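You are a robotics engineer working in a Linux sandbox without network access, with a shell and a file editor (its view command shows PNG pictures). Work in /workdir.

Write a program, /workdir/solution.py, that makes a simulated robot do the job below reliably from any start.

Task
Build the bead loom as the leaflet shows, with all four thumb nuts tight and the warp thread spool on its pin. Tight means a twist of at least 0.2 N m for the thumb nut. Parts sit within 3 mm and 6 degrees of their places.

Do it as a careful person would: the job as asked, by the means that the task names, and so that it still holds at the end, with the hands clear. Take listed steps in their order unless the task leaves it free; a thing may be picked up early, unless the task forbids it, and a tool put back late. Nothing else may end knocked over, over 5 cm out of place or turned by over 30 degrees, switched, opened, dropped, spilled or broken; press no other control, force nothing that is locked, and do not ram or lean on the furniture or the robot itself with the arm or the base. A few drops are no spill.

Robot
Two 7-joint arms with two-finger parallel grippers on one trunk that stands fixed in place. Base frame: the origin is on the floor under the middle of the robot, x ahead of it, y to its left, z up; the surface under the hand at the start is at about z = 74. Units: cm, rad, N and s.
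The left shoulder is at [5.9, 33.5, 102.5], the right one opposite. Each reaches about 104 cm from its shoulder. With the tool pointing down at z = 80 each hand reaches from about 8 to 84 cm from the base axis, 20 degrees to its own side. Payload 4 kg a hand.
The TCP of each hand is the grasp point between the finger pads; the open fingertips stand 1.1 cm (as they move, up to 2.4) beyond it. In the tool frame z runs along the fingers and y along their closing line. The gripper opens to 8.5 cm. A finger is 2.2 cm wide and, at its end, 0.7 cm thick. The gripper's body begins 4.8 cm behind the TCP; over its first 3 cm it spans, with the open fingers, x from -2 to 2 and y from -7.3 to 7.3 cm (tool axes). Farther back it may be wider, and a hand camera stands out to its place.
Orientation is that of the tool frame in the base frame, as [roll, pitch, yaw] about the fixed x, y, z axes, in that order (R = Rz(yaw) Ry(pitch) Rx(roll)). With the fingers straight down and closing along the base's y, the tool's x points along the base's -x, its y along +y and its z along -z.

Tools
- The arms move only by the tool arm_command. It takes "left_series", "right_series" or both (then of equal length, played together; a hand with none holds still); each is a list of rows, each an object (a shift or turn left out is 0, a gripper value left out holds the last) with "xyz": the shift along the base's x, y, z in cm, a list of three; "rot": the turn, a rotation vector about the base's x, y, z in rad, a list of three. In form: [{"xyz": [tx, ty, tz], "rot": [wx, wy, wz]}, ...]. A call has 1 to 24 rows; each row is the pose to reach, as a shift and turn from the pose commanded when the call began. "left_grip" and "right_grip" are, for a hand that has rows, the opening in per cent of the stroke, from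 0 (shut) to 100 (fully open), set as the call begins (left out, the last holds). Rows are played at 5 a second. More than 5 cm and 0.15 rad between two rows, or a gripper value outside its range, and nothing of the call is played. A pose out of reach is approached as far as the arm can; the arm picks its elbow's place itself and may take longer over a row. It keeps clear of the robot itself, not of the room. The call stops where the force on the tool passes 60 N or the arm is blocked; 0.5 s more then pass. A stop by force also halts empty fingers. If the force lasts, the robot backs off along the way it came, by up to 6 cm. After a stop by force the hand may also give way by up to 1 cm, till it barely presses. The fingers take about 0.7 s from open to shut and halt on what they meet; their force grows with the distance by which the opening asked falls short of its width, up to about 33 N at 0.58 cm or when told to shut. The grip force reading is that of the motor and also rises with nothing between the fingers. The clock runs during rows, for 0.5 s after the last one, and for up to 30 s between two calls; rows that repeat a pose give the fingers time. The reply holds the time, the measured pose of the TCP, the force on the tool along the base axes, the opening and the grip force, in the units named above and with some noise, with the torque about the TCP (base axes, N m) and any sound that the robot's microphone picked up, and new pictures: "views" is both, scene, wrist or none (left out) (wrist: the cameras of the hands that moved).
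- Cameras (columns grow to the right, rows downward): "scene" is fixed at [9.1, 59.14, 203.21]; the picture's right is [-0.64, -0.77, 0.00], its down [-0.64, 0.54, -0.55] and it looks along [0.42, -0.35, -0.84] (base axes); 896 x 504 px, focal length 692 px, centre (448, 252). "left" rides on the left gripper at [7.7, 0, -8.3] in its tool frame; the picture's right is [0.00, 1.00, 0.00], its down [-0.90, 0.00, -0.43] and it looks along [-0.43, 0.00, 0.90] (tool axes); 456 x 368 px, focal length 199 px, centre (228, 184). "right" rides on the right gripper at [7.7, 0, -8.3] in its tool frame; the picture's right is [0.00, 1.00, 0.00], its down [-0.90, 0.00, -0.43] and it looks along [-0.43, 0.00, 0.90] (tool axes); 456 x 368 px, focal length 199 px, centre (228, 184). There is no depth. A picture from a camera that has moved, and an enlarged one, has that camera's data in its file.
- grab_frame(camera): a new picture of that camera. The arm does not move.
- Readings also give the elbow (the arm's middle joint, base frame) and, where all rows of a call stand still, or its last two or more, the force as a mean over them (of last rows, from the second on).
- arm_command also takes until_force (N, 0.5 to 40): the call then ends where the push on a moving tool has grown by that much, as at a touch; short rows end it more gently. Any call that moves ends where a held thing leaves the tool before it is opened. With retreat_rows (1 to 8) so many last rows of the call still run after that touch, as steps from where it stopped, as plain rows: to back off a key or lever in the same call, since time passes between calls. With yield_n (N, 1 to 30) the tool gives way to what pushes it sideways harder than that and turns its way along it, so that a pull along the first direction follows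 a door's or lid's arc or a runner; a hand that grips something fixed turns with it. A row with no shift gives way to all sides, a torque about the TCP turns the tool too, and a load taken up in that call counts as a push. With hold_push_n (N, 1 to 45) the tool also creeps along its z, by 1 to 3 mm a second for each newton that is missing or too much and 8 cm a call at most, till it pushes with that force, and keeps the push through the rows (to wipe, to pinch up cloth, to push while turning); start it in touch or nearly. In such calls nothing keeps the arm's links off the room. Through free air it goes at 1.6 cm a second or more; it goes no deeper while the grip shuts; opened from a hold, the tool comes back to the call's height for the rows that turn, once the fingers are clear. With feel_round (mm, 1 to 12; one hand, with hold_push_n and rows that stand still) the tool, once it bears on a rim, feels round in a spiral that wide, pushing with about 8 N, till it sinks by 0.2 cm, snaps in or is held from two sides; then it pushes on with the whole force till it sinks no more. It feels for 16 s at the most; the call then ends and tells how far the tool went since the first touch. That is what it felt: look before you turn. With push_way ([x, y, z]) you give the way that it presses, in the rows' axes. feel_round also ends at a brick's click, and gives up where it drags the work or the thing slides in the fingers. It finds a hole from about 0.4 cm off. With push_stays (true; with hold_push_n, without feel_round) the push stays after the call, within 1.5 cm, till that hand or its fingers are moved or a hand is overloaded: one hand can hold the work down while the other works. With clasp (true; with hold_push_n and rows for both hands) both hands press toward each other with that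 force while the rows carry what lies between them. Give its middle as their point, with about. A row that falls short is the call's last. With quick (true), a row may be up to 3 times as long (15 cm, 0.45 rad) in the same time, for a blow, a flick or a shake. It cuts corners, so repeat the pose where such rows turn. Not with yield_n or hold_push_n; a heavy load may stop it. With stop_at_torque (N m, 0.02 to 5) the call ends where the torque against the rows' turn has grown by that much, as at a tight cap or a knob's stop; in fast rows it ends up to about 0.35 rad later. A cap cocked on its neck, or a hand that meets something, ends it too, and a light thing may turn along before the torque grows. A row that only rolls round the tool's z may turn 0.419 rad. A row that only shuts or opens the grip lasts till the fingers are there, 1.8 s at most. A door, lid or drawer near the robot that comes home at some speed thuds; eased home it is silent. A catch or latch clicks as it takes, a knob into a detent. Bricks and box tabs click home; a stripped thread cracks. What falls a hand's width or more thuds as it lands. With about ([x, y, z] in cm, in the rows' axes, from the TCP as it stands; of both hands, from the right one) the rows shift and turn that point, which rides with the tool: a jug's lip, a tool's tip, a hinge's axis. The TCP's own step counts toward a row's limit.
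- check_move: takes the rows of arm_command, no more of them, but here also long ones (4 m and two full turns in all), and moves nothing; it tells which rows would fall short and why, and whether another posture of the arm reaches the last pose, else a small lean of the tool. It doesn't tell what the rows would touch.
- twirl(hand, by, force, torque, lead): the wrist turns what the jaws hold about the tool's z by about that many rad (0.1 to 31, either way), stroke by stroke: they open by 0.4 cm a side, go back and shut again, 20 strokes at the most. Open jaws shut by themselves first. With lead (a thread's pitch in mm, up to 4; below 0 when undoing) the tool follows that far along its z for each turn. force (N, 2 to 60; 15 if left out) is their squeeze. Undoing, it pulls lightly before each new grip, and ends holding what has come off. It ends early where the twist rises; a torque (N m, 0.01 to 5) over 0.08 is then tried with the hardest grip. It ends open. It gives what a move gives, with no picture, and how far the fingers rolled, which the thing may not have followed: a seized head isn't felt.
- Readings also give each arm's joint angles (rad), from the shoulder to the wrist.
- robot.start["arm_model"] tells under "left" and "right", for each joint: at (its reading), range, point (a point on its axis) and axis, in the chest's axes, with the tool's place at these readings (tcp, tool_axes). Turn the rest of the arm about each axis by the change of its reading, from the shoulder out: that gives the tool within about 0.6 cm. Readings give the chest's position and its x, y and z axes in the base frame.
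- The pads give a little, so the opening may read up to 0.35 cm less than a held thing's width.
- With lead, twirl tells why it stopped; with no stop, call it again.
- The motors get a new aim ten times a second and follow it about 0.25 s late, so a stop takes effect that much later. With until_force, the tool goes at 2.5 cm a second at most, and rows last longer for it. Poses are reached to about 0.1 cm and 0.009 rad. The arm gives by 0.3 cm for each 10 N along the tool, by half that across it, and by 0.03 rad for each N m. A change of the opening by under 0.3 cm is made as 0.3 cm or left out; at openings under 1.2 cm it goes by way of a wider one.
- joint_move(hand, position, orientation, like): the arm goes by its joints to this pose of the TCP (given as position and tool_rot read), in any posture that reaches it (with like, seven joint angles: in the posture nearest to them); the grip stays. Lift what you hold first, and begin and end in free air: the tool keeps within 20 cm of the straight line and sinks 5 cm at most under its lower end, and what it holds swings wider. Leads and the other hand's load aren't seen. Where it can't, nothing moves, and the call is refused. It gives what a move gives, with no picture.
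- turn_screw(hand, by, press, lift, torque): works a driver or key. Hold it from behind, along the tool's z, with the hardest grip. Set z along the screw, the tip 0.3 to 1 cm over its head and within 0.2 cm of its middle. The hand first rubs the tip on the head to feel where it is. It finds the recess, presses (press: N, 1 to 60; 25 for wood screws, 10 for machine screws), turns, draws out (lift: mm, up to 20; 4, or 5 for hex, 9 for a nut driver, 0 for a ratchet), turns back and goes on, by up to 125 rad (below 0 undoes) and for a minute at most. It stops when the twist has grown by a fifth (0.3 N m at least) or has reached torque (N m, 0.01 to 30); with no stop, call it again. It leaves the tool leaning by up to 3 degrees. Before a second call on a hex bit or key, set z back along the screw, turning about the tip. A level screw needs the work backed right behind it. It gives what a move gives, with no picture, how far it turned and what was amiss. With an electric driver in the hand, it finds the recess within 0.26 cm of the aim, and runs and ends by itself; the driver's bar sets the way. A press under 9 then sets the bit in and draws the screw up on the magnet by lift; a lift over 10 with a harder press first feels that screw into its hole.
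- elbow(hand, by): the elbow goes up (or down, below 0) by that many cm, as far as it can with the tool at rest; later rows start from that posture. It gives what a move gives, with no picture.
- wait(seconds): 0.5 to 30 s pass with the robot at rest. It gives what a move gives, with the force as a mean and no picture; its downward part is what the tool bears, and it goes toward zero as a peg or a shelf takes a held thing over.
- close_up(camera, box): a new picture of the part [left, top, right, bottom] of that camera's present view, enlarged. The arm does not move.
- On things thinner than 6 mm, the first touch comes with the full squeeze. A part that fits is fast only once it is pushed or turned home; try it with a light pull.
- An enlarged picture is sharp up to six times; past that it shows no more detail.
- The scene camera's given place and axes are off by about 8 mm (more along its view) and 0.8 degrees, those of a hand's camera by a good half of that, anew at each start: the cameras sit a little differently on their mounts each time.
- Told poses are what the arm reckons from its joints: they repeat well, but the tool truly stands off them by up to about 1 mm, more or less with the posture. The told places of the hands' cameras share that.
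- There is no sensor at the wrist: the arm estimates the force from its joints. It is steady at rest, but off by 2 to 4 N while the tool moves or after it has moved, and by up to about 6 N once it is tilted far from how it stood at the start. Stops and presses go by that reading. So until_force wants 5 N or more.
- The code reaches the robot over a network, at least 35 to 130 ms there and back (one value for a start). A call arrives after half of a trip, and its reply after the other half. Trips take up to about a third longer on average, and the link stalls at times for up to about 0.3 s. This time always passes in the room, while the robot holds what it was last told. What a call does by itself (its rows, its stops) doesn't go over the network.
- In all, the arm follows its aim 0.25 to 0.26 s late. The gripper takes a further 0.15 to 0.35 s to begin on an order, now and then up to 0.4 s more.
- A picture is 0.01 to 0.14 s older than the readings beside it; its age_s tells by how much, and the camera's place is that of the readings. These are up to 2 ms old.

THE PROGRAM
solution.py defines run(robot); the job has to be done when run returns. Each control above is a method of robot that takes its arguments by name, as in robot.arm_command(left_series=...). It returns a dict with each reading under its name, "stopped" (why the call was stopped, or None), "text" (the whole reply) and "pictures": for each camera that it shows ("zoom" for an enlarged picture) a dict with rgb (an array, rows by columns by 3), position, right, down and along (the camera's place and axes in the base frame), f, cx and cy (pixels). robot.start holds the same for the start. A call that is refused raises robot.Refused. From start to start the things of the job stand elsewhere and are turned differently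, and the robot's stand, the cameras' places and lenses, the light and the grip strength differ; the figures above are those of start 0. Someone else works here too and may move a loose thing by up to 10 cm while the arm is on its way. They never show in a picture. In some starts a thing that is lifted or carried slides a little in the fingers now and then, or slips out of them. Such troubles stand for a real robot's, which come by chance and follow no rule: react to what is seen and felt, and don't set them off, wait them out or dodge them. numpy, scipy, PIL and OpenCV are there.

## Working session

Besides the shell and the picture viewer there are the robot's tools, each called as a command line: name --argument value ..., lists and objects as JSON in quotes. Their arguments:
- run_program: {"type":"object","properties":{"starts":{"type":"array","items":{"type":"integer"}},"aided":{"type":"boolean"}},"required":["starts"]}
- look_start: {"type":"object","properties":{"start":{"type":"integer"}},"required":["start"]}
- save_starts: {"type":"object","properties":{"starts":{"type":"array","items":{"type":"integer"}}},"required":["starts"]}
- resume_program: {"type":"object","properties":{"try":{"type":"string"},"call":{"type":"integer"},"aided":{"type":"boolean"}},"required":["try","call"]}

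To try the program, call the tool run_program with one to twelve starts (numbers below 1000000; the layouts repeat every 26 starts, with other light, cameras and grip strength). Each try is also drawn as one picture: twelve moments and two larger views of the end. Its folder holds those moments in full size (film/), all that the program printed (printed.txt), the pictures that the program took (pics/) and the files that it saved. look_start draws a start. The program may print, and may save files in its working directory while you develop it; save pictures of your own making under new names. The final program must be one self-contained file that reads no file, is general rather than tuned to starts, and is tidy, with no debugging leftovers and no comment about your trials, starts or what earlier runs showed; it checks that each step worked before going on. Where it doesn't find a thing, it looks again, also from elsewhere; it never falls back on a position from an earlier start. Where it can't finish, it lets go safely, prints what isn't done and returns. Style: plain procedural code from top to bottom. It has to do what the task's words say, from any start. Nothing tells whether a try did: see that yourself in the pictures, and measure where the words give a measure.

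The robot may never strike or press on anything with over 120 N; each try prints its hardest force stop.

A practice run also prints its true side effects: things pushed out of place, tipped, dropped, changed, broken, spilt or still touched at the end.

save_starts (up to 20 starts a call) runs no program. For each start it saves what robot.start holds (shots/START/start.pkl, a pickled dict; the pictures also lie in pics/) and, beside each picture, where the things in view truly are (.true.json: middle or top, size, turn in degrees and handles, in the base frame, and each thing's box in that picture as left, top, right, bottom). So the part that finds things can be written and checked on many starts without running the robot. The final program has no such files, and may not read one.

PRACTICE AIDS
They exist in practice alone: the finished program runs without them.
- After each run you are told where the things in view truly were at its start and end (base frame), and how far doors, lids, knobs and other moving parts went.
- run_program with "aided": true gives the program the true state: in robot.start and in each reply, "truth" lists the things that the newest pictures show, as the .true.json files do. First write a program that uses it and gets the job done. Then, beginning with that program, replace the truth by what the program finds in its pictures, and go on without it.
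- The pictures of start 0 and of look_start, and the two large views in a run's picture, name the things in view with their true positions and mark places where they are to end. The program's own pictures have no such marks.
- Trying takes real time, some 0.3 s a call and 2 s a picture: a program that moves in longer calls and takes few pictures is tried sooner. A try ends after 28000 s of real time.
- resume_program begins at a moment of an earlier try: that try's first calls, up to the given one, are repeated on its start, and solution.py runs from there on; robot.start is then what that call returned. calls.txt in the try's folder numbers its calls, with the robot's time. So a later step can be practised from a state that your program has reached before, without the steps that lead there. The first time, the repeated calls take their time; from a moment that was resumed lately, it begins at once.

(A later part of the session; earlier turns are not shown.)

```bash
cd /workdir; ls; ls runs | tail -20; wc -l src/*.py
```

```text
dev
pics
runs
shots
solution.py
src
src_013
src_015
src_020
src_021
start0
020_start27
020_start33
020_start35
020_start37
020_start40
020_start43
021_start36
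021_start57
021_start66
021_start72
022_start27
022_start33
022_start35
022_start37
022_start40
022_start43
023_start27
023_start37
023_start40
023_start43
  208 src/a_shapes.py
  223 src/b_vision.py
  343 src/c_find.py
  233 src/d_move.py
  272 src/e_plan.py
  639 src/f_job.py
 1918 total
```

```bash
cd /workdir; cat src/a_shapes.py src/b_vision.py
```

```text
"""Builds the bead loom: sides, rollers, bridges, top rails, thumb nuts, spool.

Lengths are in cm and angles in rad. A pose is a 4 x 4 matrix in the robot's base frame.
The parts are found by fitting their outlines to the pictures of the hand cameras.
"""
from functools import lru_cache
from itertools import product

import cv2
import numpy as np
from scipy import ndimage
from scipy.linalg import block_diag
from scipy.spatial.transform import Rotation

# ---------------------------------------------------------------- poses

UP = np.array([0.0, 0.0, 1.0])


def make_pose(position=(0, 0, 0), turn=(0, 0, 0)):
    """A pose from a position and a rotation vector."""
    pose = np.eye(4)
    pose[:3, :3] = Rotation.from_rotvec(np.array(turn, float)).as_matrix()
    pose[:3, 3] = position
    return pose


def inverse(pose):
    return np.linalg.inv(pose)


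def apply(pose, points):
    return np.asarray(points, float) @ pose[:3, :3].T + pose[:3, 3]


def turn_of(pose):
    return Rotation.from_matrix(pose[:3, :3]).as_rotvec()


def yaw_of(pose):
    return np.arctan2(pose[1, 0], pose[0, 0])


def shifted(pose, shift):
    return make_pose(shift) @ pose


def norm(vector):
    return np.linalg.norm(vector, axis=-1)


def wrap(angle, period=2 * np.pi):
    return (angle + period / 2) % period - period / 2


# ---------------------------------------------------------------- shapes

GREY, TEAL, YELLOW, BROWN, RED, HAND = range(6)


def prism(first, second, colour):
    """The convex solid between two rings of corners: its faces, and points on its edges.

    An edge point holds its place, the edge's direction, the normals of the two faces that meet there, and the colour.
    """
    first, second = np.array(first, float), np.array(second, float)
    corners, count = np.vstack([first, second]), len(first)
    centre = corners.mean(0)
    cap = np.cross(first[1] - first[0], first[2] - first[1])
    normals = np.vstack([np.cross(np.roll(first, -1, 0) - first, second - first), cap, cap])
    anchors = np.vstack([first, first[0], second[0]])
    normals *= (np.sign(((anchors - centre) * normals).sum(1)) / norm(normals))[:, None]
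    starts = np.vstack([first, first, second])
    spans = np.vstack([second, np.roll(first, -1, 0), np.roll(second, -1, 0)]) - starts
    faces = np.c_[np.tile(normals[:count], (3, 1)),
                  np.vstack([np.roll(normals[:count], 1, 0), normals[count:].repeat(count, 0)])]
    steps = np.maximum(np.round(norm(spans) / 0.3), 1).astype(int)
    edge = np.arange(3 * count).repeat(steps)
    share = (np.arange(len(edge)) - (np.cumsum(steps) - steps)[edge] + 0.5) / steps[edge]
    edges = np.c_[starts[edge] + share[:, None] * spans[edge], (spans / norm(spans)[:, None])[edge], faces[edge],
                  np.full(len(edge), colour)]
    return {"normals": normals, "offsets": (normals * anchors).sum(1), "corners": corners, "colour": colour,
            "centre": centre, "radius": norm(corners - centre).max(), "edges": edges}


def block(xs, ys, zs, colour):
    ring = [(xs[0], ys[0]), (xs[1], ys[0]), (xs[1], ys[1]), (xs[0], ys[1])]
    return prism([(x, y, zs[0]) for x, y in ring], [(x, y, zs[1]) for x, y in ring], colour)


def post(x, y, zs, radii, colour, count=24):
    """An upright cone or cylinder."""
    angles = np.arange(count) * 2 * np.pi / count
    return prism(*[[(x + r * np.cos(a), y + r * np.sin(a), z) for a in angles] for z, r in zip(zs, radii)], colour)


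def shaft(xs, radii, colour, count=24):
    """A cone or cylinder along the x axis."""
    angles = (np.arange(count) + 0.5) * 2 * np.pi / count
    return prism(*[[(x, r * np.cos(a), r * np.sin(a)) for a in angles] for x, r in zip(xs, radii)], colour)


def rim(x, y, z, radius, colour, facing=1):
    """Points round the mouth of an upright hole, in the form of a solid's edge points."""
    angles = np.arange(20) * np.pi / 10
    return [np.r_[x + radius * np.cos(a), y + radius * np.sin(a), z, -np.sin(a), np.cos(a), 0,
                  0, 0, facing, -np.cos(a), -np.sin(a), 0, colour] for a in angles]


def make_shape(solids, rims=()):
    edges = np.vstack([solid["edges"] for solid in solids])
    rims = np.array(rims, float).reshape(-1, edges.shape[1])
    corners = np.vstack([solid["corners"] for solid in solids])
    centre = (corners.min(0) + corners.max(0)) / 2
    return {"solids": solids, "edges": np.vstack([edges, rims]), "corners": corners, "centre": centre,
            "radius": norm(corners - centre).max(), "is_rim": np.arange(len(edges) + len(rims)) >= len(edges)}


# The loom's frame: the origin is on the table amid the studs, x runs along the base, away from the pin.
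STUD = 4.5
BASE_TOP = 1.8
STUD_TOP = 7.8
PIN_X = -18.0
PIN_TOP = 6.0
BRIDGE_X = 9.2
ROLLER_X = 12.5
STUDS = [(x, y) for y in (-STUD, STUD) for x in (-STUD, STUD)]

# A part's frame: x runs along it, the origin is amid its underside (on the axis of a roller).
SHAPES = {
    "base": make_shape(
        [block((-21.1, 15.4), (-6.6, 6.6), (0.35, 1.75), BROWN),
         post(PIN_X, 0, (1.75, 5.5), (0.6, 0.6), YELLOW), post(PIN_X, 0, (5.5, PIN_TOP), (0.6, 0.42), YELLOW)]
        + [post(x, y, (1.75, STUD_TOP), (0.3, 0.3), GREY, 12) for x, y in STUDS]),
    "stud": make_shape([post(0, 0, (0, STUD_TOP), (0.3, 0.3), GREY, 12)]),
    "side": make_shape(
        [block((-14.5, 14.5), (-0.8, 0.8), (0, 2.75), YELLOW), block((-8.4, 8.4), (-0.8, 0.8), (2.75, 4), YELLOW)]
        + [block((s * a, s * b), (-0.8, 0.8), (2.75, z), YELLOW)
           for s in (-1, 1) for a, b, z in ((10.0, 12.0, 4), (12.0, 13.0, 3.12), (13.0, 14.5, 4))],
        [point for x in (-STUD, STUD) for point in rim(x, 0, 4, 0.35, YELLOW) + rim(x, 0, 0, 0.35, YELLOW, -1)]),
    "rail": make_shape(
        [block((-14.5, 14.5), (-0.8, 0.8), (0, 1.2), TEAL)],
        [point for x in (-STUD, STUD) for point in rim(x, 0, 1.2, 0.35, TEAL) + rim(x, 0, 0, 0.35, TEAL, -1)]),
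    "roller": make_shape(
        [shaft((-3.5, 3.5), (1.2, 1.2), YELLOW), shaft((-5.6, 5.6), (0.4, 0.4), GREY, 8)]
        + [shaft((s * 5.6, s * 6.9), (1.28, 1.28), TEAL) for s in (-1, 1)]),
    "bridge": make_shape(
        [block((-5.3, 5.3), (-0.7, 0.7), (0.05, 1.1), BROWN), block((-3.5, 3.5), (-0.7, 0.7), (1.1, 2.8), BROWN),
         block((-3.2, 3.2), (-0.3, 0.3), (2.8, 3.4), GREY)]),
    "nut": make_shape(
        [post(0, 0, (0, 0.55), (0.85, 0.85), YELLOW), post(0, 0, (0.55, 1.5), (1.27, 1.27), YELLOW),
         post(0, 0, (1.5, 1.6), (1.27, 1.2), YELLOW)]),
    "spool": make_shape(
        [post(0, 0, (0, 0.75), (1.85, 1.55), YELLOW), post(0, 0, (0.75, 4.1), (1.56, 1.6), RED),
         post(0, 0, (4.1, 4.6), (1.6, 1.05), RED), post(0, 0, (4.6, 5.0), (1.04, 1.04), YELLOW)]),
    # Its origin is amid the lower edge of the sheet, and x points to its back.
    "leaflet": make_shape([prism(*[[(0, y, 0), (15.3, y, 26.6), (19.7, y, 0)] for y in (-21, 21)], GREY)]),
}


def make_thing(kind, pose, lie=0):
    """lie is the angle by which the thing has fallen over, about its own x axis."""
    return {"kind": kind, "shape": SHAPES[kind], "pose": pose, "lie": lie}


def joined(things):
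    """These things as one, in the frame of the first."""
    frame = inverse(things[0]["pose"])
    return dict(things[0], shape=make_shape([prism(*np.split(apply(frame @ thing["pose"], solid["corners"]), 2), solid["colour"])
                                             for thing in things for solid in thing["shape"]["solids"]]))


def centre_of(thing):
    return apply(thing["pose"], thing["shape"]["centre"])


def without(things, *left_out):
    return [thing for thing in things if not any(thing is other for other in left_out)]


def tip_reach(width):
    """How far the fingertips stand beyond the TCP at this opening."""
    return 2.39 - 5.7 + np.sqrt(5.7 ** 2 - (width / 2 - 0.65) ** 2)


@lru_cache(maxsize=None)
def hand_shape(width):
    """The fingers, the gripper's body, its camera and the wrist, in the tool frame."""
    half, tip = width / 2, tip_reach(width)

    def section(x, inner, outer, z, side):
        return [(-x, side * inner, z), (x, side * inner, z), (x, side * outer, z), (-x, side * outer, z)]

    solids = [block((-2, 2), (-4, 4), (-7.8, -5.2), HAND), post(0, 0, (-30, -7.8), (4.6, 3.9), HAND, 12),
              block((-5.8, -3), (-1.8, 1.8), (-12.5, -7), HAND), block((6, 10.5), (-1.8, 1.8), (-12, -7.2), HAND)]
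    for s in (-1, 1):
        solids += [prism(section(0.7, half, half + 0.75, tip, s), section(1.1, half, half + 0.8, tip - 0.5, s), HAND),
                   prism(section(1.1, half, half + 0.8, tip - 0.5, s), section(1.1, half, half + 1.5, tip - 1.8, s), HAND),
                   prism(section(1.1, half, half + 1.5, tip - 1.8, s), section(1.2, half, half + 1.6, tip - 3.8, s), HAND),
                   prism(section(1.95, half + 0.3, half + 3.1, tip - 3.8, s),
                         section(1.95, 0.7, 6.1 + 0.14 * width, -7.5, s), HAND)]
    return make_shape(solids)


def hand_at(tool, width):
    return {"kind": "hand", "shape": hand_shape(round(float(width), 1)), "pose": tool}


# ---------------------------------------------------------------- pictures

HANDS = ("left", "right")
CAMERA_TILT = 0.4452
NOMINAL_MOUNT = make_pose((7.68, 0, -8.285), (0, -CAMERA_TILT, 0)) @ make_pose(turn=(0, 0, np.pi / 2))

ON_TABLE = (2, 2, 0, 0, 0, 0.3)  # how far a thing may be off along and about the x, y and z axes
ANY_WAY = (1.5, 1.5, 1.5, 0.4, 0.3, 0.3)

world = {}  # all that is known of the table, the things on it and the hands


def colour_cast(pictures):
    """Gains that make the grey table grey, from whole pictures of one camera."""
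    pixels = np.vstack([cv2.blur(p["rgb"], (3, 3))[:200:2, ::2].reshape(-1, 3) for p in pictures]).astype(float)
    pixels = pixels[(pixels.min(1) > 60) & (pixels.max(1) < 248)]
    tints = np.log(pixels / pixels[:, 1:2])
    tint = np.zeros(3)
    for reach in (0.3, 0.15, 0.08, 0.05):
        near = norm(tints - tint) < reach
        if near.any():
            tint = np.median(tints[near], 0)
    return np.exp(-tint)


def colour_classes(rgb, gains):
    """The colour class of each pixel, by its hue and saturation."""
    smooth = cv2.GaussianBlur(rgb.astype(np.float32), (0, 0), 0.7)
    clipped = np.clip((smooth.min(2, keepdims=True) - 225) / 25, 0, 1)
    red, green, blue = np.moveaxis(smooth * (gains + (1 - gains) * clipped), 2, 0)
    hue = np.degrees(np.arctan2(green - blue, red - green))
    strength = np.hypot(green - blue, red - green) / (smooth.max(2) + 25)
    light = smooth.mean(2)
    dark = light / np.percentile(light, 85)
    glint = (dark > 1.04) & (light > 1.12 * cv2.medianBlur(light.astype(np.uint8), 81))  # brass under a lamp
    classes = np.where(glint, YELLOW, np.where(dark < 0.4, HAND, GREY)).astype(np.uint8)
    classes[(np.abs(hue) > 140) & (strength > 0.14)] = TEAL
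    classes[(hue > 35.5) & (hue < 115) & (strength > 0.13)] = YELLOW
    classes[(hue > 0) & (hue <= 35.5) & (strength > np.where(dark < 0.55, 0.06, 0.09))] = BROWN
    classes[(hue > -50) & (hue <= 4) & (strength > 0.3)] = RED
    return classes


def make_view(hand, picture, width):
    """A picture of a hand's camera, with the place of the tool at that moment."""
    camera = np.eye(4)
    axes = np.stack([picture["right"], picture["down"], picture["along"]], 1)
    camera[:3, :3] = Rotation.from_matrix(axes).as_matrix()
    camera[:3, 3] = picture["position"]
    rgb = np.asarray(picture["rgb"])
    return {"hand": hand, "tool": camera @ inverse(NOMINAL_MOUNT), "f": picture["f"],
            "centre": np.array([picture["cx"], picture["cy"]]), "rgb": rgb.astype(np.float32),
            "classes": colour_classes(rgb, world["gains"][hand]), "width": width, "carried": []}


def camera_of(view):
    return view["tool"] @ world["mount"][view["hand"]]


def to_pixels(view, local):
    """Pixels of points that are given in the camera's frame."""
    return view["centre"] + view["f"] * local[..., :2] / np.maximum(local[..., 2:], 0.5)


def rays_through(view, pixels):
    return np.c_[(pixels - view["centre"]) / view["f"], np.ones(len(pixels))] @ camera_of(view)[:3, :3].T


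def sample(image, pixels, mode=cv2.INTER_LINEAR):
    pixels = (pixels - 0.5).astype(np.float32)
    return cv2.remap(image, pixels[..., 0], pixels[..., 1], mode, borderMode=cv2.BORDER_REPLICATE)


def in_picture(view, pixels, margin):
    height, width = view["classes"].shape
    return ((pixels > margin) & (pixels < np.array([width, height]) - margin)).all(-1)


def first_hits(origin, rays, things):
    """For each ray, where it first meets one of the things (in ray lengths), and the colour there."""
    depth, colour = np.full(len(rays), np.inf), np.full(len(rays), -1)
    lengths = norm(rays)
    for thing in things:
        start, ways = apply(inverse(thing["pose"]), origin), rays @ thing["pose"][:3, :3]

        def passing(ball):
            to_centre = ball["centre"] - start
            return np.nonzero(to_centre @ to_centre - (ways @ to_centre / lengths) ** 2 < ball["radius"] ** 2)[0]

        for solid in thing["shape"]["solids"] if len(passing(thing["shape"])) else ():
            near = passing(solid)
            if len(near) == 0:
                continue
            slope = ways[near] @ solid["normals"].T
            slope[np.abs(slope) < 1e-9] = 1e-9
            cross = (solid["offsets"] - solid["normals"] @ start) / slope
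            enter, leave = np.where(slope < 0, cross, -np.inf).max(1), np.where(slope > 0, cross, np.inf).min(1)
            hit = (enter < leave) & (enter > 0) & (enter < depth[near])
            depth[near[hit]], colour[near[hit]] = enter[hit], solid["colour"]
    return depth, colour


def foreground(view):
    """The hand, and what it carried, as they show in its own camera's view."""
    hand = hand_at(view["tool"], view["width"])
    solids = hand["shape"]["solids"]
    return [dict(hand, shape=dict(hand["shape"], solids=solids[:1] + solids[4:]))] + view["carried"]


# ---------------------------------------------------------------- fitting outlines

def outline(view, thing, others):
    """The points of a thing's outline that should show in the view, with their outward normals in pixels."""
    camera = camera_of(view)
    to_camera = inverse(camera) @ thing["pose"]
    edges, is_rim = thing["shape"]["edges"], thing["shape"]["is_rim"]
    to_eye = inverse(to_camera)[:3, 3] - edges[:, :3]
    facing = (edges[:, 6:9] * to_eye).sum(1) / norm(to_eye), (edges[:, 9:12] * to_eye).sum(1)
    local = apply(to_camera, edges[:, :3])
    keep = np.where(is_rim, facing[0] > 0.3, (facing[0] > 0) != (facing[1] > 0))
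    keep &= (edges[:, 12] != GREY) & (local[:, 2] > 2) & in_picture(view, to_pixels(view, local), 4)
    edges, is_rim, local = edges[keep], is_rim[keep], local[keep]
    pixels, own = to_pixels(view, local), edges[:, 12]
    along = to_pixels(view, apply(to_camera, edges[:, :3] + 0.01 * edges[:, 3:6])) - pixels
    normal = along[:, ::-1] * (1, -1) / (norm(along)[:, None] + 1e-12)
    outward = edges[:, 9:12] + edges[:, 6:9] * ~is_rim[:, None]
    outward = to_pixels(view, apply(to_camera, edges[:, :3] + 0.01 * outward)) - pixels
    normal *= np.sign((normal * outward).sum(1))[:, None]
    scene = [thing] + foreground(view) + without(others, thing)
    depth, outer = first_hits(camera[:3, 3], rays_through(view, pixels + 3 * normal), scene)
    inner = first_hits(camera[:3, 3], rays_through(view, pixels - 2 * normal), scene)[1]
    keep = (norm(along) * local[:, 2] / view["f"] > 0.003) & (inner == own)
    keep &= np.where(is_rim, outer == own, (outer != own) & (depth > local[:, 2] - 0.3))
    return {"points": edges[keep, :3], "pixels": pixels[keep], "normal": normal[keep], "colour": own[keep],
            "is_rim": is_rim[keep], "scale": view["f"] / local[keep, 2]}


def match_edges(view, line, reach):
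    """Seeks the edge across each outline point, up to reach (cm) away. Gives its offset in pixels, or nan."""
    if len(line["points"]) == 0:
        return np.zeros(0)
    span = np.maximum(reach * line["scale"], 2.5)
    step = np.maximum(span / 20, 0.5)
    offsets = np.arange(-28, 29) * step[:, None]
    pixels = line["pixels"][:, None] + offsets[..., None] * line["normal"][:, None]
    rgb = sample(view["rgb"], pixels)
    own = (sample(view["classes"], pixels, cv2.INTER_NEAREST) == line["colour"][:, None]).astype(float)
    light = rgb.max(2)
    middle = np.arange(8, 49)
    inside = np.max([own[:, middle - k] for k in (2, 4, 6)], 0) * 0.5 + (own[:, middle - 4] + own[:, middle - 7]) / 4
    outside = 1 - (own[:, middle + 4] + own[:, middle + 5] + own[:, middle + 7]) / 3
    darker = light[:, middle + 3] < 0.75 * light[:, middle - 3]
    outside = np.where(line["is_rim"][:, None], np.maximum(outside, darker), outside)
    change = norm(rgb[:, 2:] - rgb[:, :-2]) / np.sqrt(light[:, 1:-1] + 30)
    change = np.pad(change, ((0, 0), (1, 1)))
    peak = (change[:, middle] >= change[:, middle - 1]) & (change[:, middle] > change[:, middle + 1])
    valid = peak & (inside > 0.7) & (outside > 0.6) & (change[:, middle] > 0.4) & in_picture(view, pixels[:, middle], 2)
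    valid &= np.abs(offsets[:, middle]) <= span[:, None]
    score = valid * change[:, middle] * inside * outside / (1 + (offsets[:, middle] / span[:, None]) ** 2)
    rows, best = np.arange(len(score)), middle[score.argmax(1)]
    before, top, after = (change[rows, best + k] for k in (-1, 0, 1))
    found = offsets[rows, best] + step * np.clip(0.5 * (before - after) / (before - 2 * top + after - 1e-9), -0.5, 0.5)
    return np.where(valid.any(1), found, np.nan)


def edge_terms(view, thing, line, target):
    """Distances (pixels) from outline points to their edges, and their slopes by the thing's and the camera's pose."""
    to_camera = inverse(camera_of(view)) @ thing["pose"]
    local = apply(to_camera, line["points"])
    pixels, normal = to_pixels(view, local), line["normal"]
    slope = np.c_[normal * view["f"], -(normal * (pixels - view["centre"])).sum(1)] / local[:, 2:]
    own = slope @ to_camera[:3, :3]
    return (((target - pixels) * normal).sum(1), np.c_[own, np.cross(line["points"], own)],
            -np.c_[slope, np.cross(local, slope)])


def fit(views, things, freedom, others=(), reaches=(1.2, 0.6, 0.3, 0.15), mount_freedom=None):
    """Moves the things so that their outlines meet the edges in the views.

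    freedom tells how far each may be off along and about its own axes, or the base frame's if it is ON_TABLE.
    With mount_freedom, the camera's place on the hand is fitted along with them.
    Each thing gets "support", the share of its outline that each view shows, and "spread", how sure its pose is.
    """
    scene = list(things) + without(others, *things)
    hand = views[0]["hand"]
    priors = [inverse(thing["pose"]) for thing in things] + [inverse(world["mount"][hand])]
    limits = np.r_[np.tile(freedom, len(things)), mount_freedom if mount_freedom is not None else np.zeros(6)]
    axes = block_diag(*[thing["pose"][:3, :3] if freedom is ON_TABLE else np.eye(3) for thing in things for _ in (0, 1)],
                      np.eye(6))
    stiffness = axes.T @ np.diag(1 / np.maximum(limits, 1e-4) ** 2) @ axes
    for reach in reaches:
        matches = []
        for number, view in enumerate(views):
            for index, thing in enumerate(things):
                line = outline(view, thing, scene)
                found = match_edges(view, line, reach)
                matches.append((number, index, line, line["pixels"] + found[:, None] * line["normal"]))
        for softness in (1, 0.5, 0.33, 0.25):
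            drifts = [prior @ pose for prior, pose in zip(priors, [t["pose"] for t in things] + [world["mount"][hand]])]
            matrix = stiffness.copy()
            vector = -stiffness @ np.concatenate([np.r_[drift[:3, 3], turn_of(drift)] for drift in drifts])
            tally = np.zeros((len(things), 2, len(views)))
            for number, index, line, target in matches:
                miss, by_thing, by_camera = edge_terms(views[number], things[index], line, target)
                found = np.isfinite(miss)
                miss = np.nan_to_num(miss)
                noise = np.hypot(1.0, 0.07 * line["scale"])
                weight = found / noise ** 2 / (1 + (miss / np.maximum(softness * reach * line["scale"], 0.7)) ** 2) ** 2
                slopes = np.c_[by_thing, by_camera]
                slots = np.r_[6 * index:6 * index + 6, len(limits) - 6:len(limits)]
                matrix[np.ix_(slots, slots)] += slopes.T @ (slopes * weight[:, None])
                vector[slots] += slopes.T @ (weight * miss)
                tally[index, :, number] = (found & (np.abs(miss) < 1 + 0.1 * line["scale"])).sum(), len(miss)
            steps = np.linalg.solve(matrix, vector).reshape(-1, 6)
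            for thing, step in zip(things, steps):
                thing["pose"] = thing["pose"] @ make_pose(step[:3], step[3:])
            if mount_freedom is not None:
                world["mount"][hand] = world["mount"][hand] @ make_pose(steps[-1, :3], steps[-1, 3:])
    spreads = np.sqrt(np.diag(np.linalg.inv(matrix))).reshape(-1, 6)
    for thing, (met, expected), spread in zip(things, tally, spreads):
        thing.update(support=met / (expected + 3), spread=spread)
```

```bash
cd /workdir; cat src/c_find.py
```

```text
# ---------------------------------------------------------------- finding things

CELL = 0.25
GRID = np.stack(np.meshgrid(np.arange(15, 115, CELL), np.arange(-75, 80, CELL), indexing="ij"), -1)
VOXEL = 0.3
SLICE = 0.9  # things are sought by their cross-section this high over the table
COUNTS = {"side": 2, "rail": 2, "roller": 2, "bridge": 2, "spool": 1, "nut": 4}
LEAST_SCORE = {"base": 0.4, "side": 0.68, "rail": 0.68, "roller": 0.6, "bridge": 0.5, "spool": 0.35, "nut": 0.55}
LEAST_EVIDENCE = {"side": 0.4, "rail": 0.4, "roller": 0.4, "bridge": 0.12, "spool": 0.2, "nut": 0.35}

# The angles at which a part can come to rest on the table: upright, aslant, lying, upside down.
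LIES = {"side": (0, np.pi / 2), "rail": (0, np.pi / 2), "roller": (0,), "bridge": (0, np.pi / 2),
        "spool": (0, 1.63, np.pi), "nut": (0, 0.92, np.pi / 2, np.pi)}
ROUND = ("nut", "spool", "stud")


def resting(kind, lie=0):
    """The pose of a part that rests on the table at this angle, with its middle over the origin."""
    pose = make_pose(turn=(lie, 0, 0))
    foot = 0 if kind == "base" else apply(pose, SHAPES[kind]["corners"])[:, 2].min()
    return shifted(pose, np.r_[-apply(pose, SHAPES[kind]["centre"])[:2], world["table"] - foot])


def turn_period(kind, lie):
    """After what turn on the table the part looks the same again."""
    if lie in (0, np.pi):
        return 2 * np.pi / 24 if kind in ROUND else np.pi
    return 2 * np.pi


def covered(view, things):
    """The pixels of the view that these things take up."""
    mask = np.zeros(view["classes"].shape, np.uint8)
    for thing in things:
        to_camera = inverse(camera_of(view)) @ thing["pose"]
        for solid in thing["shape"]["solids"]:
            local = apply(to_camera, solid["corners"])
            if local[:, 2].max() > 1:
                cv2.fillConvexPoly(mask, cv2.convexHull(to_pixels(view, local).astype(np.int32)), 1)
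    return cv2.dilate(mask, np.ones((5, 5)))


def colour_shares(views, known, height=SLICE):
    """For each colour, a map of the table: the share of the views that show it there. Known things are left out."""
    points = np.dstack([GRID, np.full(GRID.shape[:2], world["table"] + height)])
    sums = np.zeros((HAND, *GRID.shape[:2]), np.float32)
    for view in views:
        local = apply(inverse(camera_of(view)), points)
        pixels = to_pixels(view, local)
        classes = np.where(covered(view, known + foreground(view)), HAND, view["classes"]).astype(np.uint8)
        classes = sample(classes, pixels, cv2.INTER_NEAREST)
        weight = (in_picture(view, pixels, 1) & (local[..., 2] > 2)) * (40 / norm(local)) ** 3
        for colour in range(HAND):
            sums[colour] += weight * (classes == colour)
    return sums / (sums.sum(0) + 0.03)


def likely_poses(shares, kind, lie, count):
    """The poses at which the part's cross-section best suits the colour maps."""
    shape, rest = SHAPES[kind], resting(kind, lie)
    half = int((shape["radius"] + 2) / CELL)
    flat = np.stack(np.meshgrid(*[np.arange(-half, half + 1) * CELL] * 2, indexing="ij"), -1)
    points = np.dstack([flat, np.full(flat.shape[:2], world["table"] + SLICE)])
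    yaws = np.arange(0, turn_period(kind, lie) - 0.01, np.pi / (int(3 * shape["radius"]) + 6))
    scores = []
    for yaw in yaws:
        local = apply(inverse(make_pose(turn=yaw * UP) @ rest), points)
        section = np.full(flat.shape[:2], GREY)
        for solid in shape["solids"]:
            section[(local @ solid["normals"].T <= solid["offsets"]).all(-1)] = solid["colour"]
        gaps = cv2.distanceTransform((section == GREY).astype(np.uint8), cv2.DIST_L2, 3) * CELL
        ring = (gaps > 0.6) & (gaps < 1.7)
        colours = [colour for colour in np.unique(section) if colour != GREY]
        scores.append(np.mean([cv2.filter2D(shares[c], -1, (section == c) / (section == c).sum() - ring / ring.sum())
                               for c in colours], 0))
    best, turns = np.max(scores, 0), np.argmax(scores, 0)
    peaks = np.argwhere((best == cv2.dilate(best, np.ones((7, 7)))) & (best > 0.12) & world["top"])
    peaks = sorted(map(tuple, peaks), key=lambda peak: -best[peak])[:count]
    return [make_pose((*GRID[peak], 0), yaws[turns[peak]] * UP) @ rest for peak in peaks]


def colour_match(views, thing, others):
    """The share of the thing's visible parts that show their proper colour, or None if it is out of sight."""
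    solids = [solid for solid in thing["shape"]["solids"] if solid["colour"] != GREY]
    points = apply(thing["pose"], np.vstack([0.7 * solid["edges"][::3, :3] + 0.3 * solid["centre"] for solid in solids]))
    tally = np.zeros((HAND + 1, 2))
    for view in views:
        camera = camera_of(view)
        local = apply(inverse(camera), points)
        pixels, rays = to_pixels(view, local), points - camera[:3, 3]
        depth, colour = first_hits(camera[:3, 3], rays, [thing])
        screen = first_hits(camera[:3, 3], rays, without(others, thing) + foreground(view))[0]
        seen = in_picture(view, pixels, 2) & (local[:, 2] > 2) & (depth < screen) & (colour > GREY)
        agrees = sample(view["classes"], pixels[None], cv2.INTER_NEAREST)[0] == colour
        np.add.at(tally, colour[seen], np.c_[agrees, np.ones(len(seen))][seen])
    tally = tally[tally[:, 1] > 8]
    return (tally[:, 0] / tally[:, 1]).mean() if len(tally) else None


def best_views(views, thing, count=4):
    """The views that show the thing from nearest by and most of it."""
    def worth(view):
        local = apply(inverse(camera_of(view)) @ thing["pose"], thing["shape"]["edges"][::20, :3])
        return np.mean((in_picture(view, to_pixels(view, local), 4) & (local[:, 2] > 2)) / norm(local))

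    return sorted(views, key=worth, reverse=True)[:count]


def confirm(views, thing, others, freedom=ON_TABLE, reaches=(1.2, 0.6, 0.3, 0.15)):
    """Fits one thing to the views. Gives how well the better half of them bears it out, from 0 to 1."""
    views, thing["score"] = best_views(views, thing), 0
    if not views:
        return 0
    fit(views, [thing], freedom, others, reaches)
    scores = [support * (colour_match([view], thing, others) or 0) ** 0.5 for view, support in zip(views, thing["support"])]
    thing["score"] = np.mean(sorted(scores)[len(scores) // 2:])
    return thing["score"]


def find_loom(views, loom, known):
    """The base with all that is on it, wherever it stands and the right way round; or None."""
    poses = likely_poses(colour_shares(views, known, 1.5), "base", 0, 2)
    poses += [pose @ make_pose(SHAPES["base"]["centre"] * (2, 0, 0), np.pi * UP) for pose in poses]
    guesses = [dict(loom, pose=pose) for pose in poses]
    guesses = [guess for guess in guesses if confirm(views, guess, known, reaches=(2.0, 1.2, 0.6, 0.3)) > 0.25]
    return max(guesses, key=lambda guess: guess["score"] * colour_match(views, guess, known), default=None)


def most_plausible(guesses, known):
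    """The best of those guesses that show well enough and don't overlap a known thing, or None."""
    guesses = [guess for guess in guesses
               if guess["score"] > LEAST_SCORE[guess["kind"]] and all(gap(guess, thing) > -0.3 for thing in known)]
    return max(guesses, key=lambda guess: guess["score"], default=None)


def find_part(views, kind, known, lies):
    """A part of this kind that rests on the table at one of these angles and isn't known yet, or None."""
    shares = colour_shares(views, known)
    guesses = [make_thing(kind, pose, lie) for lie in lies for pose in likely_poses(shares, kind, lie, 4)]
    return most_plausible([guess for guess in guesses if confirm(views, guess, known)], known)


def best_lie(views, part, known, floor=0.0):
    """The part as it most likely rests at about its place, on something this high over the table; or None."""
    kind, place, guesses = part["kind"], (*centre_of(part)[:2], floor), []
    for lie in LIES[kind]:
        for turn in np.arange(0, turn_period(kind, lie) - 0.01, np.pi / (6 if kind in ROUND else 1)):
            guesses.append(make_thing(kind, make_pose(place, (yaw_of(part["pose"]) + turn) * UP) @ resting(kind, lie), lie))
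            confirm(views, guesses[-1], known)
    print('   lies', kind, {round(lie, 2): round(float(max(g['score'] for g in guesses if g['lie'] == lie)), 2) for lie in LIES[kind]})  #D
    return most_plausible(guesses, known)


def surprise(view, known):
    """What the known things don't account for in a view, as one picture for each colour; and their depth.

    A pixel counts for a colour that it shows unexpectedly, and against it where it shows what is expected.
    In place of grey, which stands for glittering steel, it counts for edges that no known thing has.
    """
    camera, classes = camera_of(view), view["classes"]
    rays = rays_through(view, np.argwhere(classes >= 0)[:, ::-1] + 0.5)
    depth, expected = first_hits(camera[:3, 3], rays, known + foreground(view))
    ground = (camera[2, 3] - world["table"]) / np.maximum(-rays[:, 2], 1e-3)
    is_plain = np.where(expected < 0, world["top"][cell_of(camera[:3, 3] + rays * ground[:, None])], expected != GREY)
    depth, expected, is_plain = (a.reshape(classes.shape) for a in (np.minimum(depth, ground), expected.clip(0), is_plain))
    shows = np.array([classes == colour for colour in range(HAND + 1)], float)
    shows[YELLOW] += 0.6 * shows[BROWN]  # pale wood in the shade
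    gains = shows[:HAND] - np.take_along_axis(shows, expected[None], 0)
    edges = norm(ndimage.gaussian_gradient_magnitude(np.log(view["rgb"] + 20), (0.9, 0.9, 0), axes=(0, 1)))
    is_smooth = ~ndimage.binary_dilation(np.abs(ndimage.laplace(1 / depth)) * depth > 0.002, iterations=2)
    gains[GREY] = is_smooth * (np.minimum(edges / 0.2, 1) - 0.25)
    return gains * (is_plain & (classes != HAND)), depth


def evidence_in(views, known, corner, size):
    """For each colour and each cell of a box over the table: how much speaks for an unknown thing there."""
    cells = corner + VOXEL * np.moveaxis(np.mgrid[:size // VOXEL, :size // VOXEL, :13 // VOXEL], 0, -1)
    sums, seen = np.zeros((HAND, *cells.shape[:3]), np.float32), np.zeros(cells.shape[:3], np.float32)
    for view in views:
        gains, depth = surprise(view, known)
        local = apply(inverse(camera_of(view)), cells)
        pixels = to_pixels(view, local)
        rows, columns = (pixels[..., axis].astype(int).clip(0, depth.shape[1 - axis] - 1) for axis in (1, 0))
        in_sight = in_picture(view, pixels, 1) & (local[..., 2] > 2) & (local[..., 2] < depth[rows, columns] + VOXEL)
        sums += gains[:, rows, columns] * in_sight
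        seen += in_sight
    return (sums - 0.5) / (seen + 1)


def marks_of(kind):
    """Points of a part, from its middle, and what should show there: its colours, and a bridge's spring and edges."""
    shape, marks = SHAPES[kind], {}
    for solid in shape["solids"]:
        if solid["colour"] != GREY or kind == "bridge":
            marks.setdefault(solid["colour"], []).extend(0.75 * solid["edges"][:, :3] + 0.25 * solid["centre"])
    groups = list(marks.items()) + [(GREY, shape["edges"][shape["edges"][:, 12] == BROWN, :3])] * 2 * (kind == "bridge")
    count = 30 if shape["radius"] < 10 else 90
    return (np.vstack([np.random.permutation(points)[:count] for _, points in groups]) - shape["centre"],
            np.repeat([colour for colour, _ in groups], count))


def stray_guesses(views, kind, known, point):
    """The poses near this point in which the part best explains what the known things don't, the best first."""
    shape, (marks, colours) = SHAPES[kind], marks_of(kind)
    corner = np.r_[point[:2] - 26, world["table"]]
    evidence = evidence_in(views, known, corner, 52)

    def scores_of(centres, turns):
        turns = turns.as_matrix().transpose(0, 2, 1)
        cells = np.moveaxis(centres[:, None] + marks @ turns - corner, 2, 0) / VOXEL
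        scores = ndimage.map_coordinates(evidence, [np.broadcast_to(colours, cells.shape[1:]), *cells], order=0, cval=-0.5)
        return scores.mean(1) - (np.abs(turns[:, 0, 2]) > 0.7)  # no part comes to rest on end

    # A random search: it begins with one mark on a cell that speaks for it, and goes on with the best poses.
    seeds = np.argsort(-evidence.reshape(HAND, -1), 1)[:, :1500]
    picks = np.random.randint(len(marks), size=20000)
    cells = np.unravel_index(seeds[colours[picks], np.random.randint(1500, size=len(picks))], evidence.shape[1:])
    turns = Rotation.from_euler("xyz", np.random.uniform(-1, 1, (len(picks), 3)) * (np.pi, 0.7, np.pi))
    centres = corner + VOXEL * np.transpose(cells) - turns.apply(marks[picks])
    for size in np.geomspace(0.9, 0.08, 100):
        moved, turned = size * np.random.randn(2, len(turns), 3)
        moved, turned = centres + moved, turns * Rotation.from_rotvec(turned / (1.2, shape["radius"], shape["radius"]))
        scores, trials = scores_of(centres, turns), scores_of(moved, turned)
        centres[trials > scores], turns[trials > scores] = moved[trials > scores], turned[trials > scores]
        best = np.argsort(-np.maximum(scores, trials))[:int(1500 * size) + 100]
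        centres, turns = centres[best], turns[best]
    guesses = []
    for centre, turn, score in zip(centres, turns, scores_of(centres, turns)):
        pose = make_pose(centre, turn.as_rotvec()) @ make_pose(-shape["centre"])
        if all(norm(apply(pose - guess["pose"], shape["corners"])).mean() > 1 for guess in guesses):
            guesses.append(dict(make_thing(kind, pose), score=score))
    turns = [make_pose(shape["centre"], (angle, 0, 0)) @ make_pose(-shape["centre"]) for angle in np.arange(1, 8) * np.pi / 4]
    return guesses[:6] + [dict(guesses[0], pose=guesses[0]["pose"] @ turn) for turn in turns]


def find_stray(views, kind, known, point):
    """A part of this kind that has come to lie on or against other things near this point, at any angle; or None."""
    guesses = stray_guesses(views, kind, known, point)
    print('   strays', kind, [(centre_of(g).round(1), round(float(g['score']), 3)) for g in guesses[:2]])  #D
    if guesses[0]["score"] < LEAST_EVIDENCE[kind]:
        return None
    part = guesses[0]
    if kind != "bridge":  # a bridge's outline hardly shows against the base
        part = most_plausible([guess for guess in guesses if confirm(views, guess, known, ANY_WAY)], known)
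    if part is None:
        return None
    pose, centre = part["pose"], centre_of(part)
    if kind == "bridge" and abs(pose[2, 1]) > 0.96:  # it lies flat on its flank
        pose = make_pose(centre, (yaw_of(pose) + np.pi * (pose[2, 1] < 0)) * UP) @ make_pose(turn=(np.pi / 2, 0, 0))
        return make_thing(kind, pose @ make_pose(-part["shape"]["centre"]), np.pi / 2)
    if kind in ROUND:
        depth = first_hits(np.r_[centre[:2], world["table"] + 20], -UP[None], known)[0][0]
        level = best_lie(views, part, known, max(20 - depth, 0))
        if level is not None and level["score"] > part["score"] - 0.1:
            return level
        pose = pose @ make_pose(turn=np.arctan2(-pose[2, 0], pose[2, 1]) * UP)
    return dict(part, pose=pose, lie=np.arctan2(pose[2, 1], pose[2, 2]))


def is_stray(part):
    """Whether the part lies on or against other things."""
    return part["lie"] not in LIES[part["kind"]] or lowest([part]) > 0.5


def lowest(things):
    """How high over the table the lowest corner of these things is."""
    return min(apply(thing["pose"], thing["shape"]["corners"])[:, 2].min() for thing in things) - world["table"]


def find_leaflet(views, known):
    """The leaflet, by the two dark pictures at the foot of its white sheet, or None."""
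    def patch(across, up):
        return np.array([(0.5 * h, w, 0.866 * h) for w in across for h in up])

    ink = np.vstack([patch(np.linspace(-18.6, -1.5, 10), (2.2, 5, 7.9)), patch((8, 10, 12, 14), (4.5, 6.5))])
    paper = np.vstack([patch(np.linspace(-19, 19, 14), [0.9]), patch(np.linspace(-19, -11, 4), [9.3]),
                       patch((-20, 0, 1.5, 19), (3, 5, 7))])
    best, score = np.array([85.0, 5.0, 0.0]), 0
    for spans, counts in (((30, 35, 0.45), (61, 71, 9)), ((1.5, 1.5, 0.1), (11, 11, 11))):
        tries = best + np.stack(np.meshgrid(*[np.linspace(-s, s, n) for s, n in zip(spans, counts)]), -1).reshape(-1, 3)
        marks = np.vstack([ink, paper])
        flat = (tries[:, 0] + 1j * tries[:, 1])[:, None] + np.exp(1j * tries[:, 2:]) * (marks[:, 0] + 1j * marks[:, 1])
        points = np.dstack([flat.real, flat.imag, np.broadcast_to(world["table"] + marks[:, 2], flat.shape)])
        inked, seen = np.zeros((2, *flat.shape), np.float32)
        for view in views:
            local = apply(inverse(camera_of(view)), points)
            pixels = to_pixels(view, local)
            shade = view["rgb"].mean(2) < 0.6 * np.percentile(view["rgb"].mean(2), 85)
            shade = np.where(covered(view, known + foreground(view)), -1, shade)
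            shade = shade[pixels[..., 1].astype(int).clip(0, len(shade) - 1),
                          pixels[..., 0].astype(int).clip(0, shade.shape[1] - 1)]
            shows = in_picture(view, pixels, 1) & (local[..., 2] > 2) & (shade >= 0)
            inked += shows * shade
            seen += shows
        scores = (inked / (seen + 0.5))[:, :len(ink)].mean(1) - ((inked + 0.5) / (seen + 0.5))[:, len(ink):].mean(1)
        best, score = tries[scores.argmax()], scores.max()
    print('leaflet', round(float(score), 2))  #D
    return make_thing("leaflet", make_pose((*best[:2], world["table"]), best[2] * UP)) if score > 0.2 else None


def table_top(views, base):
    """The cells of the map that belong to the table: the grey rectangle round the base."""
    def stretch(marks, cell):
        marks = cv2.morphologyEx(marks.astype(np.uint8), cv2.MORPH_CLOSE, np.ones((int(7 / CELL) | 1, 1))).ravel()
        runs = np.cumsum(np.diff(marks, prepend=0) != 0)
        return runs == runs[cell]

    grey = colour_shares(views, [], 0)[GREY] > 0.6
    grey[norm(GRID - centre_of(base)[:2]) < 16] = True
    row, column = cell_of(centre_of(base))
    deep = stretch(grey[:, np.abs(GRID[0, :, 1] - centre_of(base)[1]) < 40].mean(1) > 0.3, row)
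    return np.outer(deep, stretch(grey[deep][:int(25 / CELL)].mean(0) > 0.15, column))


def cell_of(points):
    cells = np.round((np.asarray(points)[..., :2] - GRID[0, 0]) / CELL).astype(int).clip(0, np.array(GRID.shape[:2]) - 1)
    return cells[..., 0], cells[..., 1]


def gap(first, second, limit=3.0):
    """The distance between two things (below 0 where they overlap), or limit if it is more."""
    if norm(centre_of(first) - centre_of(second)) > first["shape"]["radius"] + second["shape"]["radius"] + limit:
        return limit
    least = limit
    for one, other in ((first, second), (second, first)):
        points = np.vstack([one["shape"]["edges"][:, :3], [solid["centre"] for solid in one["shape"]["solids"]]])
        points = apply(inverse(other["pose"]) @ one["pose"], points)
        points = points[norm(points - other["shape"]["centre"]) < other["shape"]["radius"] + limit]
        for solid in other["shape"]["solids"] if len(points) else ():
            near = points[norm(points - solid["centre"]) < solid["radius"] + least]
            if len(near):
                least = min(least, (near @ solid["normals"].T - solid["offsets"]).max(1).min())
    return least


def calibrate(views, things, reaches):
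    """Fits the things and each camera's place on its hand together."""
    for hand in HANDS:
        own = [view for view in views if view["hand"] == hand]
        if own:
            fit(own, things, ON_TABLE, reaches=reaches, mount_freedom=(0.6, 0.6, 0.6, 0.012, 0.012, 0.012))
```

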